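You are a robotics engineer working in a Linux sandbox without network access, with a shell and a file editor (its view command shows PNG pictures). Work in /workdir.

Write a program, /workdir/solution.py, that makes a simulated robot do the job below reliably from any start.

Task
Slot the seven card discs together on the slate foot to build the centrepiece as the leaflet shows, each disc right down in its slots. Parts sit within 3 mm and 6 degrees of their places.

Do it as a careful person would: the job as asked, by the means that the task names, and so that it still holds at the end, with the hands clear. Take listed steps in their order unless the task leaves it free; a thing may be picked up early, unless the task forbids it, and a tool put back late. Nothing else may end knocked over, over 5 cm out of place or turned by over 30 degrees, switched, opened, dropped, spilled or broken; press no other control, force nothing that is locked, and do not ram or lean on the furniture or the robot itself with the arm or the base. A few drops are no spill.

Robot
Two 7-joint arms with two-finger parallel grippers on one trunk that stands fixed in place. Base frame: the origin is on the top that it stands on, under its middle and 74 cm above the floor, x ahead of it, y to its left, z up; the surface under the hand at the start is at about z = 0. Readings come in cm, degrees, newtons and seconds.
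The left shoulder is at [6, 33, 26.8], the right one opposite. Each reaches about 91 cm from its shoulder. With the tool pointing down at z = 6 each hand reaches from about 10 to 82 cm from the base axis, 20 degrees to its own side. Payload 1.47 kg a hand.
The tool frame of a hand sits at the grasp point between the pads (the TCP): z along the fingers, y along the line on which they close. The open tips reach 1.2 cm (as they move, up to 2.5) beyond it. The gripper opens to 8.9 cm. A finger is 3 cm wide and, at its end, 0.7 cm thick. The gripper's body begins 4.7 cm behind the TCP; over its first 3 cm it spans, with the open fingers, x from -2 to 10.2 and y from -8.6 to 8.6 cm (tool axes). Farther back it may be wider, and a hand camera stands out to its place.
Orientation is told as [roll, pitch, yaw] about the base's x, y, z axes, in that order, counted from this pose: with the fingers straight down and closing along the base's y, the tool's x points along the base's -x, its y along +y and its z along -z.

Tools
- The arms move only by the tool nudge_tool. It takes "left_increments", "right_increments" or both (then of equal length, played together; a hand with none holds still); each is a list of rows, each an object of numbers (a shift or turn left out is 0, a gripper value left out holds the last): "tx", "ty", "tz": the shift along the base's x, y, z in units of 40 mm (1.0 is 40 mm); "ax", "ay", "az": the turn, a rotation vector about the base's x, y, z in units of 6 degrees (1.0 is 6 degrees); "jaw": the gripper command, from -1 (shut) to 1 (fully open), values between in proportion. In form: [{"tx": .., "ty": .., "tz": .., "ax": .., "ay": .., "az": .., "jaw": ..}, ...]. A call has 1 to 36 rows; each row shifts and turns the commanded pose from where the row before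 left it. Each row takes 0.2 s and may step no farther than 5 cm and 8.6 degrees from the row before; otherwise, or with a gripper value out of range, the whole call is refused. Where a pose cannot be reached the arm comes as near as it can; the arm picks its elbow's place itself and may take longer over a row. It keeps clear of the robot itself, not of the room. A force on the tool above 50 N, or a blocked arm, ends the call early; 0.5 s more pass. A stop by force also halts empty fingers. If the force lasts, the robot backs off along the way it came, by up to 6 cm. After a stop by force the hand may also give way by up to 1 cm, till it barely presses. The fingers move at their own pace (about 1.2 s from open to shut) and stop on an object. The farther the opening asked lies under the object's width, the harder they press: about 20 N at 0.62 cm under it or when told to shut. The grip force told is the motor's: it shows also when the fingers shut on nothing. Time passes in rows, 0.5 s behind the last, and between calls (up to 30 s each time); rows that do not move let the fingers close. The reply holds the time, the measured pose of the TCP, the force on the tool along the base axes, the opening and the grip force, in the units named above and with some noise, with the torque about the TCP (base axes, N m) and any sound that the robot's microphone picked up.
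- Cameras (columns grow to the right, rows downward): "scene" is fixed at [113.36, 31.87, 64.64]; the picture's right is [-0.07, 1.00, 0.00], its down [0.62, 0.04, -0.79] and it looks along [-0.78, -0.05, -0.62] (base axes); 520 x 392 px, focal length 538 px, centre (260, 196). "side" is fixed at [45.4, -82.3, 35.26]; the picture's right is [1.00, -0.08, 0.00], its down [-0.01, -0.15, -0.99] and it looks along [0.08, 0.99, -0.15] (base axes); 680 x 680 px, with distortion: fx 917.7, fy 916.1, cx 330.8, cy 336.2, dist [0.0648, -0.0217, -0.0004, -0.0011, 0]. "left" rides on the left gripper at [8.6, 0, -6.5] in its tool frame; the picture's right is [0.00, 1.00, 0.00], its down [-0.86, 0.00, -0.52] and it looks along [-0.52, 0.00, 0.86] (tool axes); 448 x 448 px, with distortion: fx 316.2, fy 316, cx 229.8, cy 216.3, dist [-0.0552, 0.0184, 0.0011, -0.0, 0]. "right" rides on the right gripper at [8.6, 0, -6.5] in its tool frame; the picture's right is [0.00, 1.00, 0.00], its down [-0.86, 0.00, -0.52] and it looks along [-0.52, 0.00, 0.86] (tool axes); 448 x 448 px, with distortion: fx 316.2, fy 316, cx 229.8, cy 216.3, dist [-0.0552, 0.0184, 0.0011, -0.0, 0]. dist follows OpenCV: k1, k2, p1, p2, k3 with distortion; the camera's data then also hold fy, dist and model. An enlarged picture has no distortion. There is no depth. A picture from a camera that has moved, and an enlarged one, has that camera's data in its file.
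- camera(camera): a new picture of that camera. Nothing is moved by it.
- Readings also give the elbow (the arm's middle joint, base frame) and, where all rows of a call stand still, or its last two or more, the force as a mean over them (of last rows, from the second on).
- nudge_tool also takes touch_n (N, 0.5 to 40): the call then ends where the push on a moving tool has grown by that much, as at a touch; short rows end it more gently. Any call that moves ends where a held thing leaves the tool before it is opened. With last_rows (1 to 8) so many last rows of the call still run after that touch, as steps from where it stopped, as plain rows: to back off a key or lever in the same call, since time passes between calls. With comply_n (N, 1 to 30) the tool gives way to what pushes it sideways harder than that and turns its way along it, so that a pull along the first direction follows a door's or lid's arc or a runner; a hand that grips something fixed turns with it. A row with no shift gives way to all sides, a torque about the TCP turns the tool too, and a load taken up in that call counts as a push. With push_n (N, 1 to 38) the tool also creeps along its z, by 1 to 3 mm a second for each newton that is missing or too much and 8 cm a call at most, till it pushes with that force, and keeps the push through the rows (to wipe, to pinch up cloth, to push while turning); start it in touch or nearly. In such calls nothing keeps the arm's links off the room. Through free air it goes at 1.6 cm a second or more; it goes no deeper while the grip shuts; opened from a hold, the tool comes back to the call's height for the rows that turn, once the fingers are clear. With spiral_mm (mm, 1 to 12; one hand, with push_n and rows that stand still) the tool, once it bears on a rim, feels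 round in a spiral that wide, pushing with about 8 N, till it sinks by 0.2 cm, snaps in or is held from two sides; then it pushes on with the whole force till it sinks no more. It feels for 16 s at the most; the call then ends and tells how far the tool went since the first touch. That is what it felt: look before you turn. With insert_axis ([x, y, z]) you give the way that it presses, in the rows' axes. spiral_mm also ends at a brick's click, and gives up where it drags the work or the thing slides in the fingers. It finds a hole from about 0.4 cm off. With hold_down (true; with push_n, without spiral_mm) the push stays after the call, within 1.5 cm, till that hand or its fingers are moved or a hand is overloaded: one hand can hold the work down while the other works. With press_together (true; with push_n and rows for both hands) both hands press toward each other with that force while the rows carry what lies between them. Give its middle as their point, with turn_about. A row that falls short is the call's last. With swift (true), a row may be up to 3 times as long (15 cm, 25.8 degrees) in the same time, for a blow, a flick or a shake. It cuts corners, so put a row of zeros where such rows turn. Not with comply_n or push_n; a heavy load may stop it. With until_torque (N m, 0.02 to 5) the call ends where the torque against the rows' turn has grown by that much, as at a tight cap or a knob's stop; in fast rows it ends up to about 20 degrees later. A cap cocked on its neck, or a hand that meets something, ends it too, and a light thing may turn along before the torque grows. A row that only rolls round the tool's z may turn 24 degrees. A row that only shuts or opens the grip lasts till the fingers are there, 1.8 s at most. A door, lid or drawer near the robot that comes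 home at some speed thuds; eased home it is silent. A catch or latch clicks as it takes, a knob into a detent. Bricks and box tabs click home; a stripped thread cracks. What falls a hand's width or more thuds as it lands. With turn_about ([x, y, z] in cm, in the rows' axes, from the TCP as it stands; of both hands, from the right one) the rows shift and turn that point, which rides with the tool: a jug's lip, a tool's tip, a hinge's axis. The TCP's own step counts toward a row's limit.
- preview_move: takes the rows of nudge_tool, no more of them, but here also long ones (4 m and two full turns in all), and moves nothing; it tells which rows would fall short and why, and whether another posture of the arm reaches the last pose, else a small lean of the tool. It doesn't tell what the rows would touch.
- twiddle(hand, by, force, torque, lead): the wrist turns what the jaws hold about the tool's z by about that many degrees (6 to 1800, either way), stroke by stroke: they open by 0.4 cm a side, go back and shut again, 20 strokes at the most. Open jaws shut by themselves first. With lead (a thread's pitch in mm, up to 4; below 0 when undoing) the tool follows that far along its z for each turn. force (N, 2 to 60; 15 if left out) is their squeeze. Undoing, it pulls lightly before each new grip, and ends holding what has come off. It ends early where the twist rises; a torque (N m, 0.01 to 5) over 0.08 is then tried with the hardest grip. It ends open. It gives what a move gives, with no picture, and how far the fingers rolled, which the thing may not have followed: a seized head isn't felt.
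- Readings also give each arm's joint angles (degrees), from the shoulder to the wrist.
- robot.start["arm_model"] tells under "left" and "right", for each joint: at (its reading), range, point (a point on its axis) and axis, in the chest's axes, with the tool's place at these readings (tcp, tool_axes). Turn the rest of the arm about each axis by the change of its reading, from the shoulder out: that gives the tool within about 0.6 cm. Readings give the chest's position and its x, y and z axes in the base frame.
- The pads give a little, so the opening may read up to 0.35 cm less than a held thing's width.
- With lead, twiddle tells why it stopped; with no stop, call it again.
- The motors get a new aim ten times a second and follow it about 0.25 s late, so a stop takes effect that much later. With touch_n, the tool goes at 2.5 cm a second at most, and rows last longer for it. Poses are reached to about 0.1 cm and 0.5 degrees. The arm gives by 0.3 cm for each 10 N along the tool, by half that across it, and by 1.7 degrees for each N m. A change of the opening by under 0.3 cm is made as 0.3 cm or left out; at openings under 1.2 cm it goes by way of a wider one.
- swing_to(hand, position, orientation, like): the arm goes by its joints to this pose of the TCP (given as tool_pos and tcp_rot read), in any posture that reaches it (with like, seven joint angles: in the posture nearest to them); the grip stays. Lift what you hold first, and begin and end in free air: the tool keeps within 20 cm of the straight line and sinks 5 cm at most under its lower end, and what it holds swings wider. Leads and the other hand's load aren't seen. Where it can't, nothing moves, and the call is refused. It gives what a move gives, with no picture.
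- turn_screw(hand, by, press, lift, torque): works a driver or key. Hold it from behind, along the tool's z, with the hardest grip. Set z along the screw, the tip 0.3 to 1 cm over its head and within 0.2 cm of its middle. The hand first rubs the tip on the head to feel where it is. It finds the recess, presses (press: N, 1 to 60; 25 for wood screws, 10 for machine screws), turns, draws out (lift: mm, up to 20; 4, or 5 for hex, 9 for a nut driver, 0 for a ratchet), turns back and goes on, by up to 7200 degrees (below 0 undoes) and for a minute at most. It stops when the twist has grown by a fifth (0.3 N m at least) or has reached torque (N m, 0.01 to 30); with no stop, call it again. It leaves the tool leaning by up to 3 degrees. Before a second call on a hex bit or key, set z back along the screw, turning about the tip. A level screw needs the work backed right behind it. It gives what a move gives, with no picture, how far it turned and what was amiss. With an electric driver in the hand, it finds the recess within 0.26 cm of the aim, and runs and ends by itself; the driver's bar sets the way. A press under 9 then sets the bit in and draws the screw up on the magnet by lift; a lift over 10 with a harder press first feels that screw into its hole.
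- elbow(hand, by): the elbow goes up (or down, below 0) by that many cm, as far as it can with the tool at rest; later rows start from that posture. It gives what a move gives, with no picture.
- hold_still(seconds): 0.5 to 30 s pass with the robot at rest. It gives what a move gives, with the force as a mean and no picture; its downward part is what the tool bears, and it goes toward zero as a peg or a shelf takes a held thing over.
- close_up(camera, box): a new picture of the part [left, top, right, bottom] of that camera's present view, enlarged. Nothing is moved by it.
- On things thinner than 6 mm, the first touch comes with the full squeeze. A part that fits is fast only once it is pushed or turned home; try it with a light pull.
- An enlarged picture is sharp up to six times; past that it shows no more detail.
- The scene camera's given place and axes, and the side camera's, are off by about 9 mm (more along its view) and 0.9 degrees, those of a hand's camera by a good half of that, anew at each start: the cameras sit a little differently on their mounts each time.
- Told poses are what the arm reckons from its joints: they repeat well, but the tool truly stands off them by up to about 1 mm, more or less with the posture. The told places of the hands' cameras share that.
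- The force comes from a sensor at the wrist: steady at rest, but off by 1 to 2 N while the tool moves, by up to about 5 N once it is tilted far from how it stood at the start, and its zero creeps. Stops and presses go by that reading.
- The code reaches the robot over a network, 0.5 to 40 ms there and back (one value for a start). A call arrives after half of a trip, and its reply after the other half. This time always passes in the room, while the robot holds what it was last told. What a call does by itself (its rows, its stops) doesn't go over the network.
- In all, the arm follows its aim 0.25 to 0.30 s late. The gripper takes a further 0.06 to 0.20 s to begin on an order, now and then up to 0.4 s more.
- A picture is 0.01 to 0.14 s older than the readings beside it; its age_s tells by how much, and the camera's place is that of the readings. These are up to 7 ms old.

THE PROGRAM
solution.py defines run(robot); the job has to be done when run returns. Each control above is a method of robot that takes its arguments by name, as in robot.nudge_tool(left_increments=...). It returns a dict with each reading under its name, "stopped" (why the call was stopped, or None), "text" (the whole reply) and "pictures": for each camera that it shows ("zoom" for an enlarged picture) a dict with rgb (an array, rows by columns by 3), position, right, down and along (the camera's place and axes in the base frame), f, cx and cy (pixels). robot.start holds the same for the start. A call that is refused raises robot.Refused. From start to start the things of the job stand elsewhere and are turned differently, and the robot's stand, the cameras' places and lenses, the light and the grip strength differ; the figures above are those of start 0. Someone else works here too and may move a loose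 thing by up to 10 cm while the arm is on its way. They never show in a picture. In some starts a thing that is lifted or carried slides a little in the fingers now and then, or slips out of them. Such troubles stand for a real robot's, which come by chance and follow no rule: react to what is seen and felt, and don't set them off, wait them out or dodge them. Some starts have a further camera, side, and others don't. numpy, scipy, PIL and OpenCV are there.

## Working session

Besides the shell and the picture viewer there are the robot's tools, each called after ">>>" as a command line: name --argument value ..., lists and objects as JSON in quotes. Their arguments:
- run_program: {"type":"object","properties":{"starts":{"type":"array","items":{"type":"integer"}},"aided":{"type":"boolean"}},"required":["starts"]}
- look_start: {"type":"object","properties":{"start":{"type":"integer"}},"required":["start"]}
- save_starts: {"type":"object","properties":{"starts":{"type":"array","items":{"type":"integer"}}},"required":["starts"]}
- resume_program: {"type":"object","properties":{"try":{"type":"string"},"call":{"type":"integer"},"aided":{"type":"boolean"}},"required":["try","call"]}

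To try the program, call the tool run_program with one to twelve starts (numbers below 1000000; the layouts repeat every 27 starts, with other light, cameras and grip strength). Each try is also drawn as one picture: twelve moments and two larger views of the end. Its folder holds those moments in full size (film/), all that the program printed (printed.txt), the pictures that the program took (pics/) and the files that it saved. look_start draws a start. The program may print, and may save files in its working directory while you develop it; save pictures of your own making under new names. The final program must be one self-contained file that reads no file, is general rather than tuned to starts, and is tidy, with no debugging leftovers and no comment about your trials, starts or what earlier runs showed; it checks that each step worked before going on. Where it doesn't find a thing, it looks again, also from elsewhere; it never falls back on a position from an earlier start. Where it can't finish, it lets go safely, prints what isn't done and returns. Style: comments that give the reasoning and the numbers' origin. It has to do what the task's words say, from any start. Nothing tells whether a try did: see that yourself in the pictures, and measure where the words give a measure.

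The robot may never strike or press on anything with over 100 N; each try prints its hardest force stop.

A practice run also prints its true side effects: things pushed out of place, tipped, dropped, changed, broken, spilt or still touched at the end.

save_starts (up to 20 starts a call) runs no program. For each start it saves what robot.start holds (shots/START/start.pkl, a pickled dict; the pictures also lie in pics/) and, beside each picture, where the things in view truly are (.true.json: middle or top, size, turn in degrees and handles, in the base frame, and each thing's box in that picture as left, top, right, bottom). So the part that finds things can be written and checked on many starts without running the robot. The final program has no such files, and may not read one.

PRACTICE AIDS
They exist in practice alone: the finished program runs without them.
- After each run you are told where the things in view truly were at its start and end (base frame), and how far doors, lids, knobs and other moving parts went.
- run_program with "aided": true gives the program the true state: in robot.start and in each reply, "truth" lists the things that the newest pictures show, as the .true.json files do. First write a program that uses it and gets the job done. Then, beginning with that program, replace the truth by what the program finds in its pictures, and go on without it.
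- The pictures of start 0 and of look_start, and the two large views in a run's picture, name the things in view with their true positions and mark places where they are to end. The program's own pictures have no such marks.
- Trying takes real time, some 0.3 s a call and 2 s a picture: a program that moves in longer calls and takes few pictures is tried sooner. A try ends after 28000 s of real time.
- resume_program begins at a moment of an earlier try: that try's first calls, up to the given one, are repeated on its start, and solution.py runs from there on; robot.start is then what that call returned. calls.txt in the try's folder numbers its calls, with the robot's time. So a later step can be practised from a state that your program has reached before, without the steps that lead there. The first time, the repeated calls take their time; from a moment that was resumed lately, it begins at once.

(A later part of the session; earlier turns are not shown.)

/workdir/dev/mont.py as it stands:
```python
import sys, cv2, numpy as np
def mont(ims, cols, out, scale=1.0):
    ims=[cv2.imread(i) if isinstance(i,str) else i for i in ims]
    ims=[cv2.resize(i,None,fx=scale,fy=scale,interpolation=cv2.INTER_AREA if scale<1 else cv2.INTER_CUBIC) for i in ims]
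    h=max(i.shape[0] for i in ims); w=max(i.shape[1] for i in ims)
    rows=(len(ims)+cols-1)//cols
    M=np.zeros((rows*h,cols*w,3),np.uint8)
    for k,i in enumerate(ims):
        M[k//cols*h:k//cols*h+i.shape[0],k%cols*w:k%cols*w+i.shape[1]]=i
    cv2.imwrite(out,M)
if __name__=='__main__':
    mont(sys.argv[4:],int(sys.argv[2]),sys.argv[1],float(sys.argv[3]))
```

View /workdir/view/m.png

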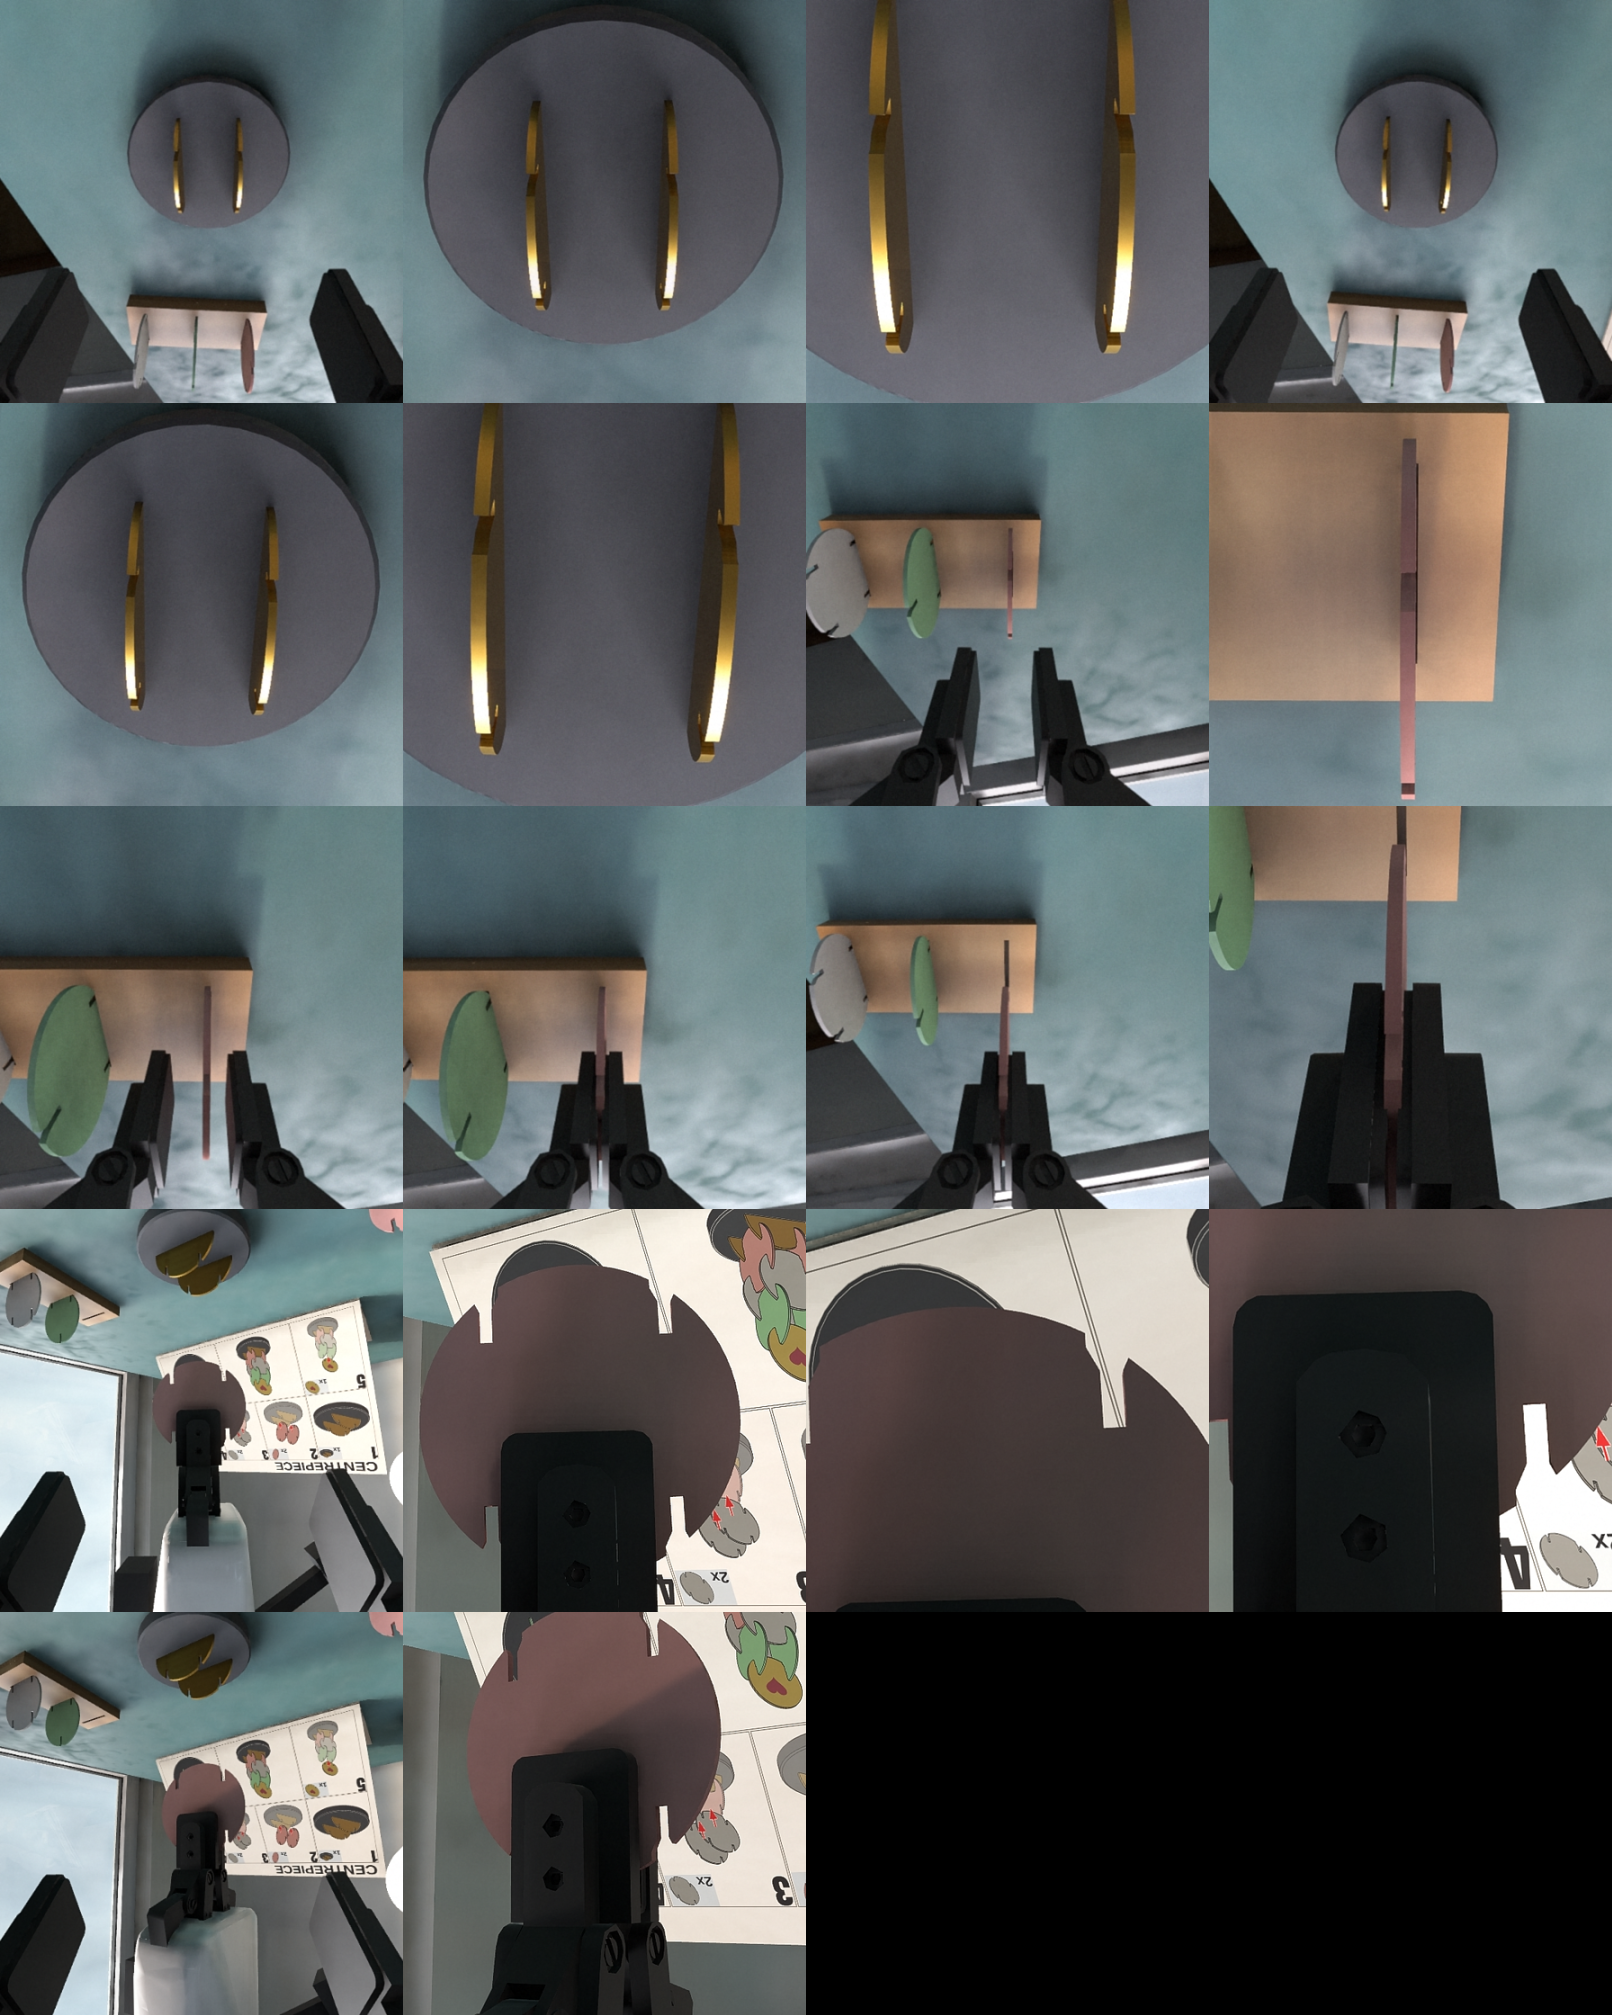

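```bash
cd /workdir; cat > dev/k0.py <<'E'
import pickle, numpy as np
from scipy.spatial.transform import Rotation as Rot
np.set_printoptions(precision=3,suppress=True,linewidth=150)
s=pickle.load(open('shots/3/start.pkl','rb'))
def fk(m,q):
    R=np.eye(3); t=np.zeros(3); P=[];A=[]
    for p,a,q0,qi in zip(m['point'],m['axis'],m['at'],q):
        p=np.array(p);a=np.array(a);a/=np.linalg.norm(a)
        P.append(R@p+t);A.append(R@a)
        Ri=Rot.from_rotvec(a*np.radians(qi-q0)).as_matrix()
        t=R@(p-Ri@p)+t; R=R@Ri
    return R@np.array(m['tcp'])+t, R@np.array(m['tool_axes']).T,np.array(P),np.array(A)
for h in ('left','right'):
    m=s['arm_model'][h]; print(m['range'])
    p,R,P,A=fk(m,np.zeros(7)); print(p,R,P,A,sep='\n')
L=pickle.load(open('runs/004_start3/log.pkl','rb'))
for e in L:
    h=e['hand'];r=e['read'];p,R,P,A=fk(s['arm_model'][h],r[h+'_joint angles'])
    pic=e['pic']; C=np.array([pic['right'],pic['down'],pic['along']]).T
    Rt=Rot.from_euler('xyz',r[h+'_tcp_rot'],degrees=True).as_matrix()@np.diag([-1,1,-1])
    print(e['tag'],p+r['chest position']-r[h+'_tool_pos'],Rt.T@(pic['position']-r[h+'_tool_pos']),(Rt.T@C)[:,2],pic['f'],pic['cx'],pic['cy'],e.get('box'))
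print(s['pictures']['left']['f'],s['pictures']['left']['cx'],s['pictures']['left']['cy'])
for i in range(0,40,4):
    s=pickle.load(open(f'shots/{i}/start.pkl','rb'))
    for h in ('left','right'):
        pic=s['pictures'][h];Rt=Rot.from_euler('xyz',s[h+'_tcp_rot'],degrees=True).as_matrix()@np.diag([-1,1,-1])
        print(i,h,pic['f'],pic.get('fy'),pic['cx'],pic['cy'],pic.get('dist'),pic['rgb'].shape,Rt.T@(pic['position']-s[h+'_tool_pos']),Rt.T@pic['along'],s[h+'_joint angles'])
E
python3 dev/k0.py
```

```text
[[-175.0, 175.0], [-116.0, 118.0], [-175.0, 175.0], [-3.0, 181.0], [-175.0, 175.0], [-95.0, 178.0], [-175.0, 175.0]]
[-4.102 32.997 88.241]
[[-1.  0. -0.]
 [-0. -1.  0.]
 [-0.  0.  1.]]
[[ 6.    33.     0.   ]
 [ 6.    33.     0.   ]
 [ 5.994 33.001 29.307]
 [11.249 32.999 29.309]
 [ 3.505 33.003 63.562]
 [ 3.505 33.003 63.562]
 [-4.098 33.001 73.261]]
[[ 0.  0. -1.]
 [ 0.  1.  0.]
 [ 0. -0. -1.]
 [-0.  1. -0.]
 [-0. -0. -1.]
 [-0.  1. -0.]
 [ 0. -0. -1.]]
[[-175.0, 175.0], [-116.0, 118.0], [-175.0, 175.0], [-3.0, 181.0], [-175.0, 175.0], [-95.0, 178.0], [-175.0, 175.0]]
[ -4.101 -33.008  88.233]
[[-1.  0.  0.]
 [-0. -1. -0.]
 [ 0. -0.  1.]]
[[  6.    -33.      0.   ]
 [  6.    -33.      0.   ]
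 [  5.999 -33.005  29.303]
 [ 11.25  -33.002  29.3  ]
 [  3.501 -33.005  63.553]
 [  3.501 -33.005  63.553]
 [ -4.101 -33.004  73.253]]
[[ 0.  0.  1.]
 [ 0.  1.  0.]
 [-0. -0.  1.]
 [-0.  1.  0.]
 [ 0. -0.  1.]
 [-0.  1.  0.]
 [ 0. -0.  1.]]
foot [-0.021  0.035  0.004] [ 8.65   0.044 -6.48 ] [-0.518 -0.     0.855] 316.2 229.8 216.3 None
foot [-0.021  0.035  0.004] [ 8.655  0.035 -6.48 ] [-0.518 -0.     0.855] 693.7 217.8 300.1 [np.float64(132.2913020407825), np.float64(82.09488740113699), np.float64(333.80565305793334), np.float64(283.6092384182878)]
foot [-0.021  0.035  0.004] [ 8.655  0.035 -6.48 ] [-0.518 -0.     0.855] 1214.1 211.4 314.3 [np.float64(175.27323587527027), np.float64(135.44112470134337), np.float64(291.087973096015), np.float64(251.25586192208812)]
foot [-0.035 -0.029  0.008] [ 8.645  0.016 -6.49 ] [-0.517 -0.     0.856] 316.2 229.8 216.3 None
foot [-0.035 -0.029  0.008] [ 8.645  0.016 -6.49 ] [-0.517 -0.     0.856] 690.2 221.3 300.8 [np.float64(130.89160846425688), np.float64(81.57089829724023), np.float64(332.4693995218523), np.float64(283.1486893548357)]
foot [-0.035 -0.029  0.008] [ 8.64   0.024 -6.49 ] [-0.517 -0.001  0.856] 1213.2 219.3 318.2 [np.float64(173.80160325211145), np.float64(134.98551972472467), np.float64(289.6389009813304), np.float64(250.82281745394363)]
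rack [-0.013  0.016 -0.018] [ 8.669  0.031 -6.445] [-0.519 -0.001  0.855] 316.2 229.8 216.3 None
rack [-0.013  0.016 -0.018] [ 8.669  0.031 -6.465] [-0.519 -0.001  0.855] 1026.3 231.3 292.3 [np.float64(159.61003424299116), np.float64(127.61723098313128), np.float64(296.07572442727036), np.float64(264.0829211674105)]
pre [-0.031  0.063 -0.033] [ 8.669  0.004 -6.475] [-0.518  0.001  0.855] 316.2 229.8 216.3 None
grip [-0.031  0.063 -0.023] [ 8.66   0.015 -6.475] [-0.518  0.     0.856] 316.2 229.8 216.3 None
lift [-0.013 -0.03   0.   ] [ 8.654  0.006 -6.47 ] [-0.519  0.001  0.855] 316.2 229.8 216.3 None
lift [-0.013 -0.03   0.   ] [ 8.645  0.001 -6.47 ] [-0.519  0.     0.855] 675.0 227.9 76.2 [np.float64(125.18835114686767), np.float64(181.58159585601936), np.float64(331.4263475491832), np.float64(387.81959225833486)]
face [ 0.019 -0.026 -0.056] [ 8.681  0.018 -6.409] [-0.518 -0.002  0.855] 316.2 229.8 216.3 None
face [ 0.019 -0.026 -0.056] [ 8.687  0.008 -6.416] [-0.518 -0.002  0.855] 1084.2 226.5 225.1 [np.float64(164.53788433681788), np.float64(151.5143348605564), np.float64(294.21816036869245), np.float64(281.19461089243094)]
face [ 0.019 -0.026 -0.056] [ 8.694  0.008 -6.424] [-0.518 -0.002  0.855] 1907.6 228.6 395.6 [np.float64(192.5102414808543), np.float64(151.55215510422778), np.float64(266.2590669747296), np.float64(225.30098059810308)]
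face [ 0.019 -0.026 -0.056] [ 8.7   -0.002 -6.431] [-0.518 -0.002  0.855] 1857.7 228.8 54.7 [np.float64(191.30009902980154), np.float64(207.11762943771862), np.float64(267.44225148500857), np.float64(283.2597818929256)]
edge [-0.008  0.025  0.02 ] [ 8.674  0.014 -6.401] [-0.518 -0.001  0.855] 316.2 229.8 216.3 None
edge [-0.008  0.025  0.02 ] [ 8.674  0.014 -6.401] [-0.518 -0.001  0.855] 962.8 223.3 135.7 [np.float64(157.0466677361485), np.float64(172.06380882144572), np.float64(303.1287789292787), np.float64(318.14592001457595)]
316.2 229.8 216.3
0 left 316.2 316.0 229.8 216.3 [-0.055  0.018  0.001 -0.     0.   ] (448, 448, 3) [ 8.64  0.   -6.46] [-0.517 -0.001  0.856] [-57.9, -22.9, 26.1, 119.2, 10.0, 81.6, 144.9]
0 right 316.2 316.0 229.8 216.3 [-0.055  0.018  0.001 -0.     0.   ] (448, 448, 3) [ 8.609 -0.03  -6.415] [-0.517 -0.001  0.856] [35.3, 12.0, 7.0, 82.7, -1.6, 85.3, -137.7]
4 left 316.2 316.0 229.8 216.3 [-0.055  0.018  0.001 -0.     0.   ] (448, 448, 3) [ 8.65 -0.01 -6.47] [-0.516  0.     0.856] [-59.5, -20.0, 31.6, 124.2, 10.8, 73.3, 147.5]
4 right 316.2 316.0 229.8 216.3 [-0.055  0.018  0.001 -0.     0.   ] (448, 448, 3) [ 8.69   0.045 -6.42 ] [-0.517  0.     0.856] [33.0, 11.1, 9.3, 88.6, -1.8, 80.4, -137.6]
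8 left 316.2 316.0 229.8 216.3 [-0.055  0.018  0.001 -0.     0.   ] (448, 448, 3) [ 8.65   0.024 -6.49 ] [-0.517  0.     0.856] [-46.1, -34.3, 24.9, 128.9, 13.8, 83.0, 153.1]
8 right 316.2 316.0 229.8 216.3 [-0.055  0.018  0.001 -0.     0.   ] (448, 448, 3) [ 8.63  0.03 -6.4 ] [-0.519 -0.     0.855] [37.4, 14.2, 6.4, 80.4, -1.6, 85.5, -136.2]
12 left 316.2 316.0 229.8 216.3 [-0.055  0.018  0.001 -0.     0.   ] (448, 448, 3) [ 8.659  0.034 -6.455] [-0.516  0.001  0.857] [28.3, 11.5, 14.6, 83.3, -2.9, 85.4, -137.2]
12 right 316.2 316.0 229.8 216.3 [-0.055  0.018  0.001 -0.     0.   ] (448, 448, 3) [ 8.62  0.05 -6.44] [-0.516  0.     0.857] [-59.4, -30.0, 26.4, 126.5, 13.0, 81.0, 141.7]
16 left 316.2 316.0 229.8 216.3 [-0.055  0.018  0.001 -0.     0.   ] (448, 448, 3) [ 8.641  0.021 -6.475] [-0.517 -0.001  0.856] [-56.4, -26.0, 16.2, 120.4, 6.9, 84.8, 137.3]
16 right 316.2 316.0 229.8 216.3 [-0.055  0.018  0.001 -0.     0.   ] (448, 448, 3) [ 8.62  0.05 -6.43] [-0.517 -0.001  0.856] [30.1, 9.9, 11.3, 94.9, -2.0, 75.4, -138.3]
20 left 316.2 316.0 229.8 216.3 [-0.055  0.018  0.001 -0.     0.   ] (448, 448, 3) [ 8.651 -0.035 -6.465] [-0.517 -0.     0.856] [34.3, 11.1, 7.8, 88.6, -1.5, 80.5, -137.9]
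20 right 316.2 316.0 229.8 216.3 [-0.055  0.018  0.001 -0.     0.   ] (448, 448, 3) [ 8.659  0.035 -6.415] [-0.516 -0.     0.857] [-76.2, -22.9, 49.0, 123.8, 18.0, 72.5, 144.9]
24 left 316.2 316.0 229.8 216.3 [-0.055  0.018  0.001 -0.     0.   ] (448, 448, 3) [ 8.67  -0.006 -6.48 ] [-0.517  0.002  0.856] [41.4, 19.1, 6.3, 80.9, -2.0, 79.9, -132.4]
24 right 316.2 316.0 229.8 216.3 [-0.055  0.018  0.001 -0.     0.   ] (448, 448, 3) [ 8.66 -0.03 -6.42] [-0.516  0.003  0.857] [-60.2, -27.6, 28.9, 119.3, 12.9, 85.4, 144.8]
28 left 316.2 316.0 229.8 216.3 [-0.055  0.018  0.001 -0.     0.   ] (448, 448, 3) [ 8.64   0.005 -6.47 ] [-0.517  0.001  0.856] [27.8, 7.6, 24.9, 88.1, -3.2, 84.9, -127.2]
28 right 316.2 316.0 229.8 216.3 [-0.055  0.018  0.001 -0.     0.   ] (448, 448, 3) [ 8.62   0.009 -6.4  ] [-0.517  0.001  0.856] [-75.9, -21.3, 45.4, 117.7, 15.3, 78.0, 144.2]
32 left 316.2 316.0 229.8 216.3 [-0.055  0.018  0.001 -0.     0.   ] (448, 448, 3) [ 8.66  0.02 -6.48] [-0.518 -0.002  0.856] [-42.5, -22.6, 13.6, 118.1, 5.2, 84.0, 149.5]
32 right 316.2 316.0 229.8 216.3 [-0.055  0.018  0.001 -0.     0.   ] (448, 448, 3) [ 8.681  0.025 -6.425] [-0.518 -0.002  0.855] [32.2, 11.4, 10.3, 85.9, -2.0, 82.9, -137.5]
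36 left 316.2 316.0 229.8 216.3 [-0.055  0.018  0.001 -0.     0.   ] (448, 448, 3) [ 8.61   0.006 -6.5  ] [-0.516 -0.001  0.856] [-55.1, -30.6, 16.8, 123.5, 8.4, 86.0, 138.8]
36 right 316.2 316.0 229.8 216.3 [-0.055  0.018  0.001 -0.     0.   ] (448, 448, 3) [ 8.62 -0.01 -6.4 ] [-0.517  0.001  0.856] [41.6, 2.1, 6.1, 97.6, -0.2, 80.3, -132.3]
```

```bash
cd /workdir; python3 dev/mont.py view/m.png 3 0.76 shots/{1,7,13,17,23,26}/pics/000_side.png; for i in 1 7 13 17 23 26; do cat shots/$i/pics/000_side.json | cut -c1-150; echo; done
```

```text
{"position": [-42.46, 6.1, 48.24], "right": [-0.4679, -0.8838, 0.0], "down": [-0.3959, 0.2096, -0.8941], "along": [0.7902, -0.4184, -0.4479], "f": 715

{"position": [1.69, 2.24, 103.19], "right": [-0.5176, -0.8556, 0.0], "down": [-0.8447, 0.5109, -0.1596], "along": [0.1365, -0.0826, -0.9872], "f": 782

{"position": [-2.83, -0.28, 100.21], "right": [-0.4021, -0.9156, 0.0], "down": [-0.8694, 0.3818, -0.3136], "along": [0.2872, -0.1261, -0.9495], "f": 6

{"position": [134.6, -91.96, 66.48], "right": [0.6726, 0.74, 0.0], "down": [0.2294, -0.2085, -0.9507], "along": [-0.7036, 0.6394, -0.31], "f": 917.7, 

{"position": [56.41, 136.29, 50.2], "right": [-0.974, 0.2267, 0.0], "down": [0.0496, 0.213, -0.9758], "along": [-0.2212, -0.9504, -0.2187], "f": 917.7

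{"position": [-3.63, 7.64, 100.81], "right": [-0.6803, -0.7329, 0.0], "down": [-0.6731, 0.6247, -0.3959], "along": [0.2901, -0.2693, -0.9183], "f": 64
```

View /workdir/view/m.png

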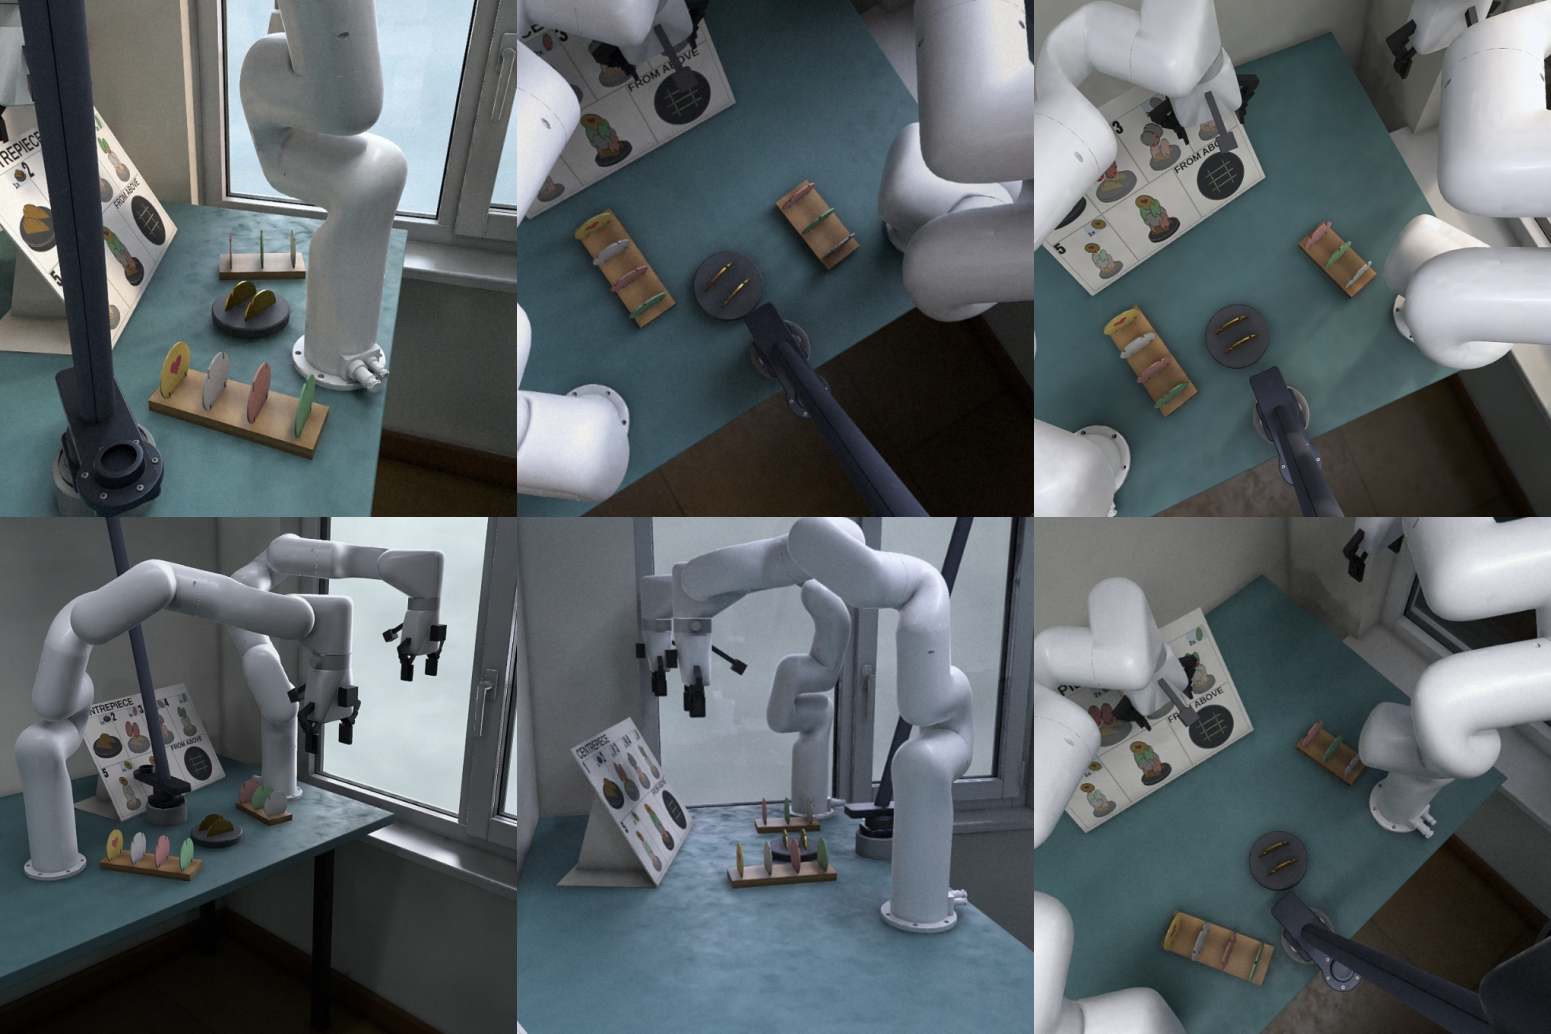

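```bash
cd /workdir; mkdir -p src; cat > src/a_head.py <<'E'
"""Build the slotted-disc centrepiece on its slate foot.

Lengths are in cm, angles in degrees, poses are 4x4 matrices in the robot's base frame.
"""
import itertools
import math

import cv2
import numpy as np
from scipy import ndimage
from scipy.spatial.transform import Rotation

HANDS = ("left", "right")


class Trouble(Exception):
    """A step that did not work out."""


# ---------------------------------------------------------------- poses

def pose(x=0.0, y=0.0, z=0.0, yaw=0.0, spin=0.0, lean=0.0):
    """A shift, then turns about z (yaw), the new x (lean) and the new y (spin)."""
    T = np.eye(4)
    T[:3, :3] = Rotation.from_euler("ZXY", [yaw, lean, spin], degrees=True).as_matrix()
    T[:3, 3] = x, y, z
    return T


def angles(T):
    """The yaw, spin and lean of a pose."""
    yaw, lean, spin = Rotation.from_matrix(T[:3, :3]).as_euler("ZXY", degrees=True)
    return yaw, spin, lean


def twist(v):
    """The pose for a shift v[:3] and a rotation vector v[3:]."""
    T = np.eye(4)
    T[:3, :3] = cv2.Rodrigues(np.radians(np.asarray(v[3:], float)))[0]
    T[:3, 3] = v[:3]
    return T


def rotvec(R):
    return Rotation.from_matrix(R[:3, :3]).as_rotvec(degrees=True)


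def inv(T):
    return np.linalg.inv(T)


def carry(T, points):
    return np.asarray(points, float) @ T[:3, :3].T + T[:3, 3]


def unit(v):
    return v / np.maximum(np.linalg.norm(v, axis=-1, keepdims=True), 1e-12)


def wrap(angle, period=360.0):
    return (angle + period / 2) % period - period / 2


DOWN = np.diag([-1.0, 1.0, -1.0, 1.0])      # the tool's axes at roll = pitch = yaw = 0
E
cat > dev/kin.py <<'E'
exec(open('/workdir/src/a_head.py').read())
def rot(axis, deg):
    a=np.radians(np.asarray(deg,float))[...,None,None]
    K=np.cross(np.eye(3),axis)
    return np.eye(3)+np.sin(a)*K+(1-np.cos(a))*(K@K)
# zero pose, relative to the shoulder
PTS=np.array([[0,0,0],[0,0,0],[0,0,29.3],[5.25,0,29.3],[-2.5,0,63.55],[-2.5,0,63.55],[-10.1,0,73.25]])
def frames(q,sign,sh):
    R=np.eye(3);t=np.array(sh,float);out=[(R,t)]
    for i in range(7):
        ax=np.array([0,0,sign]) if i%2==0 else np.array([0,1,0])
        Ri=rot(ax,q[i]); t=t+R@(PTS[i]-Ri@PTS[i]); R=R@Ri; out.append((R,t))
    return out
def chain(a,b,r,n): return [(*(np.array(a)+(np.array(b)-np.array(a))*s),r) for s in np.linspace(0,1,n)]
SP={0:chain((0,0,-24),(0,0,-11),5.2,4),
    1:chain((0,0,-7),(0,3,0),5.5,3),
    2:chain((0,6.5,0),(0,6.5,6),5.5,2)+chain((0,4,12),(0,0,19),5,3),
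    3:chain((0,0,23),(5.25,-3,29.3),5,3),
    4:chain((5.25,-6.5,29.3),(2,-5.5,37),5,3)+chain((-2.5,-2,44),(-2.5,0,50),4.5,2),
    5:chain((-2.5,0,54),(-2.5,5,63.5),4.5,4),
    6:chain((-2.5,0,63.5),(-10.1,0,63.5),4.5,3)+chain((-10.1,0,66),(-10.1,0,72),4.3,2)}
HAND=chain((0,-2,-8),(0,2,-8),4,2)+chain((0,0,-12),(0,0,-15),4.5,2)+[(9.9,0,-7.5,2.3),(6,0,-10,1.5),(-5,0,-11,2.5),(0,0,-1,2),(0,-3,-4.5,2.2),(0,3,-4.5,2.2)]
MAST=[(0,0,3,5),(0,0,8,4.5),(5.5,0,11.3,3),(-5,0,12,4.5)]+chain((-1,0,14),(-14,0,70),2.5,10)
if __name__=='__main__':
    import pickle,sys
    sys.path.insert(0,'dev'); from mont import mont
    ims=[]
    for i,c in [(23,'side'),(17,'side'),(7,'side'),(1,'side'),(0,'side'),(13,'scene')]:
        s=pickle.load(open(f'shots/{i}/start.pkl','rb'));P=s['pictures'][c];im=P['rgb'][:,:,::-1].copy()
        A=np.array([P['right'],P['down'],P['along']])
        S=[(np.array(m[:3]),m[3],(0,255,255)) for m in MAST]
        for h,sg,sh in(('left',-1,(6,33,26.8)),('right',1,(6,-33,26.8))):
            F=frames(s[h+'_joint angles'],sg,sh)
            for k,L in SP.items():
                for m in L: S.append((F[k][0]@np.array(m[:3])+F[k][1],m[3],[(0,0,255),(0,255,0),(255,0,0)][k%3]))
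            for m in HAND: S.append((np.array(s[h+'_tool_pos'])+np.diag([-1,1,-1])@m[:3],m[3],(255,0,255)))
        for p,r,col in S:
            q=A@(p-P['position'])
            if q[2]>10: cv2.circle(im,(int(P['cx']+P['f']*q[0]/q[2]),int(P['cy']+P['f']*q[1]/q[2])),int(P['f']*r/q[2]),col,1,cv2.LINE_AA)
        ims.append(im)
    mont(ims,3,'view/m.png',0.85)
E
python3 dev/kin.py
```

```text
(no output)
```

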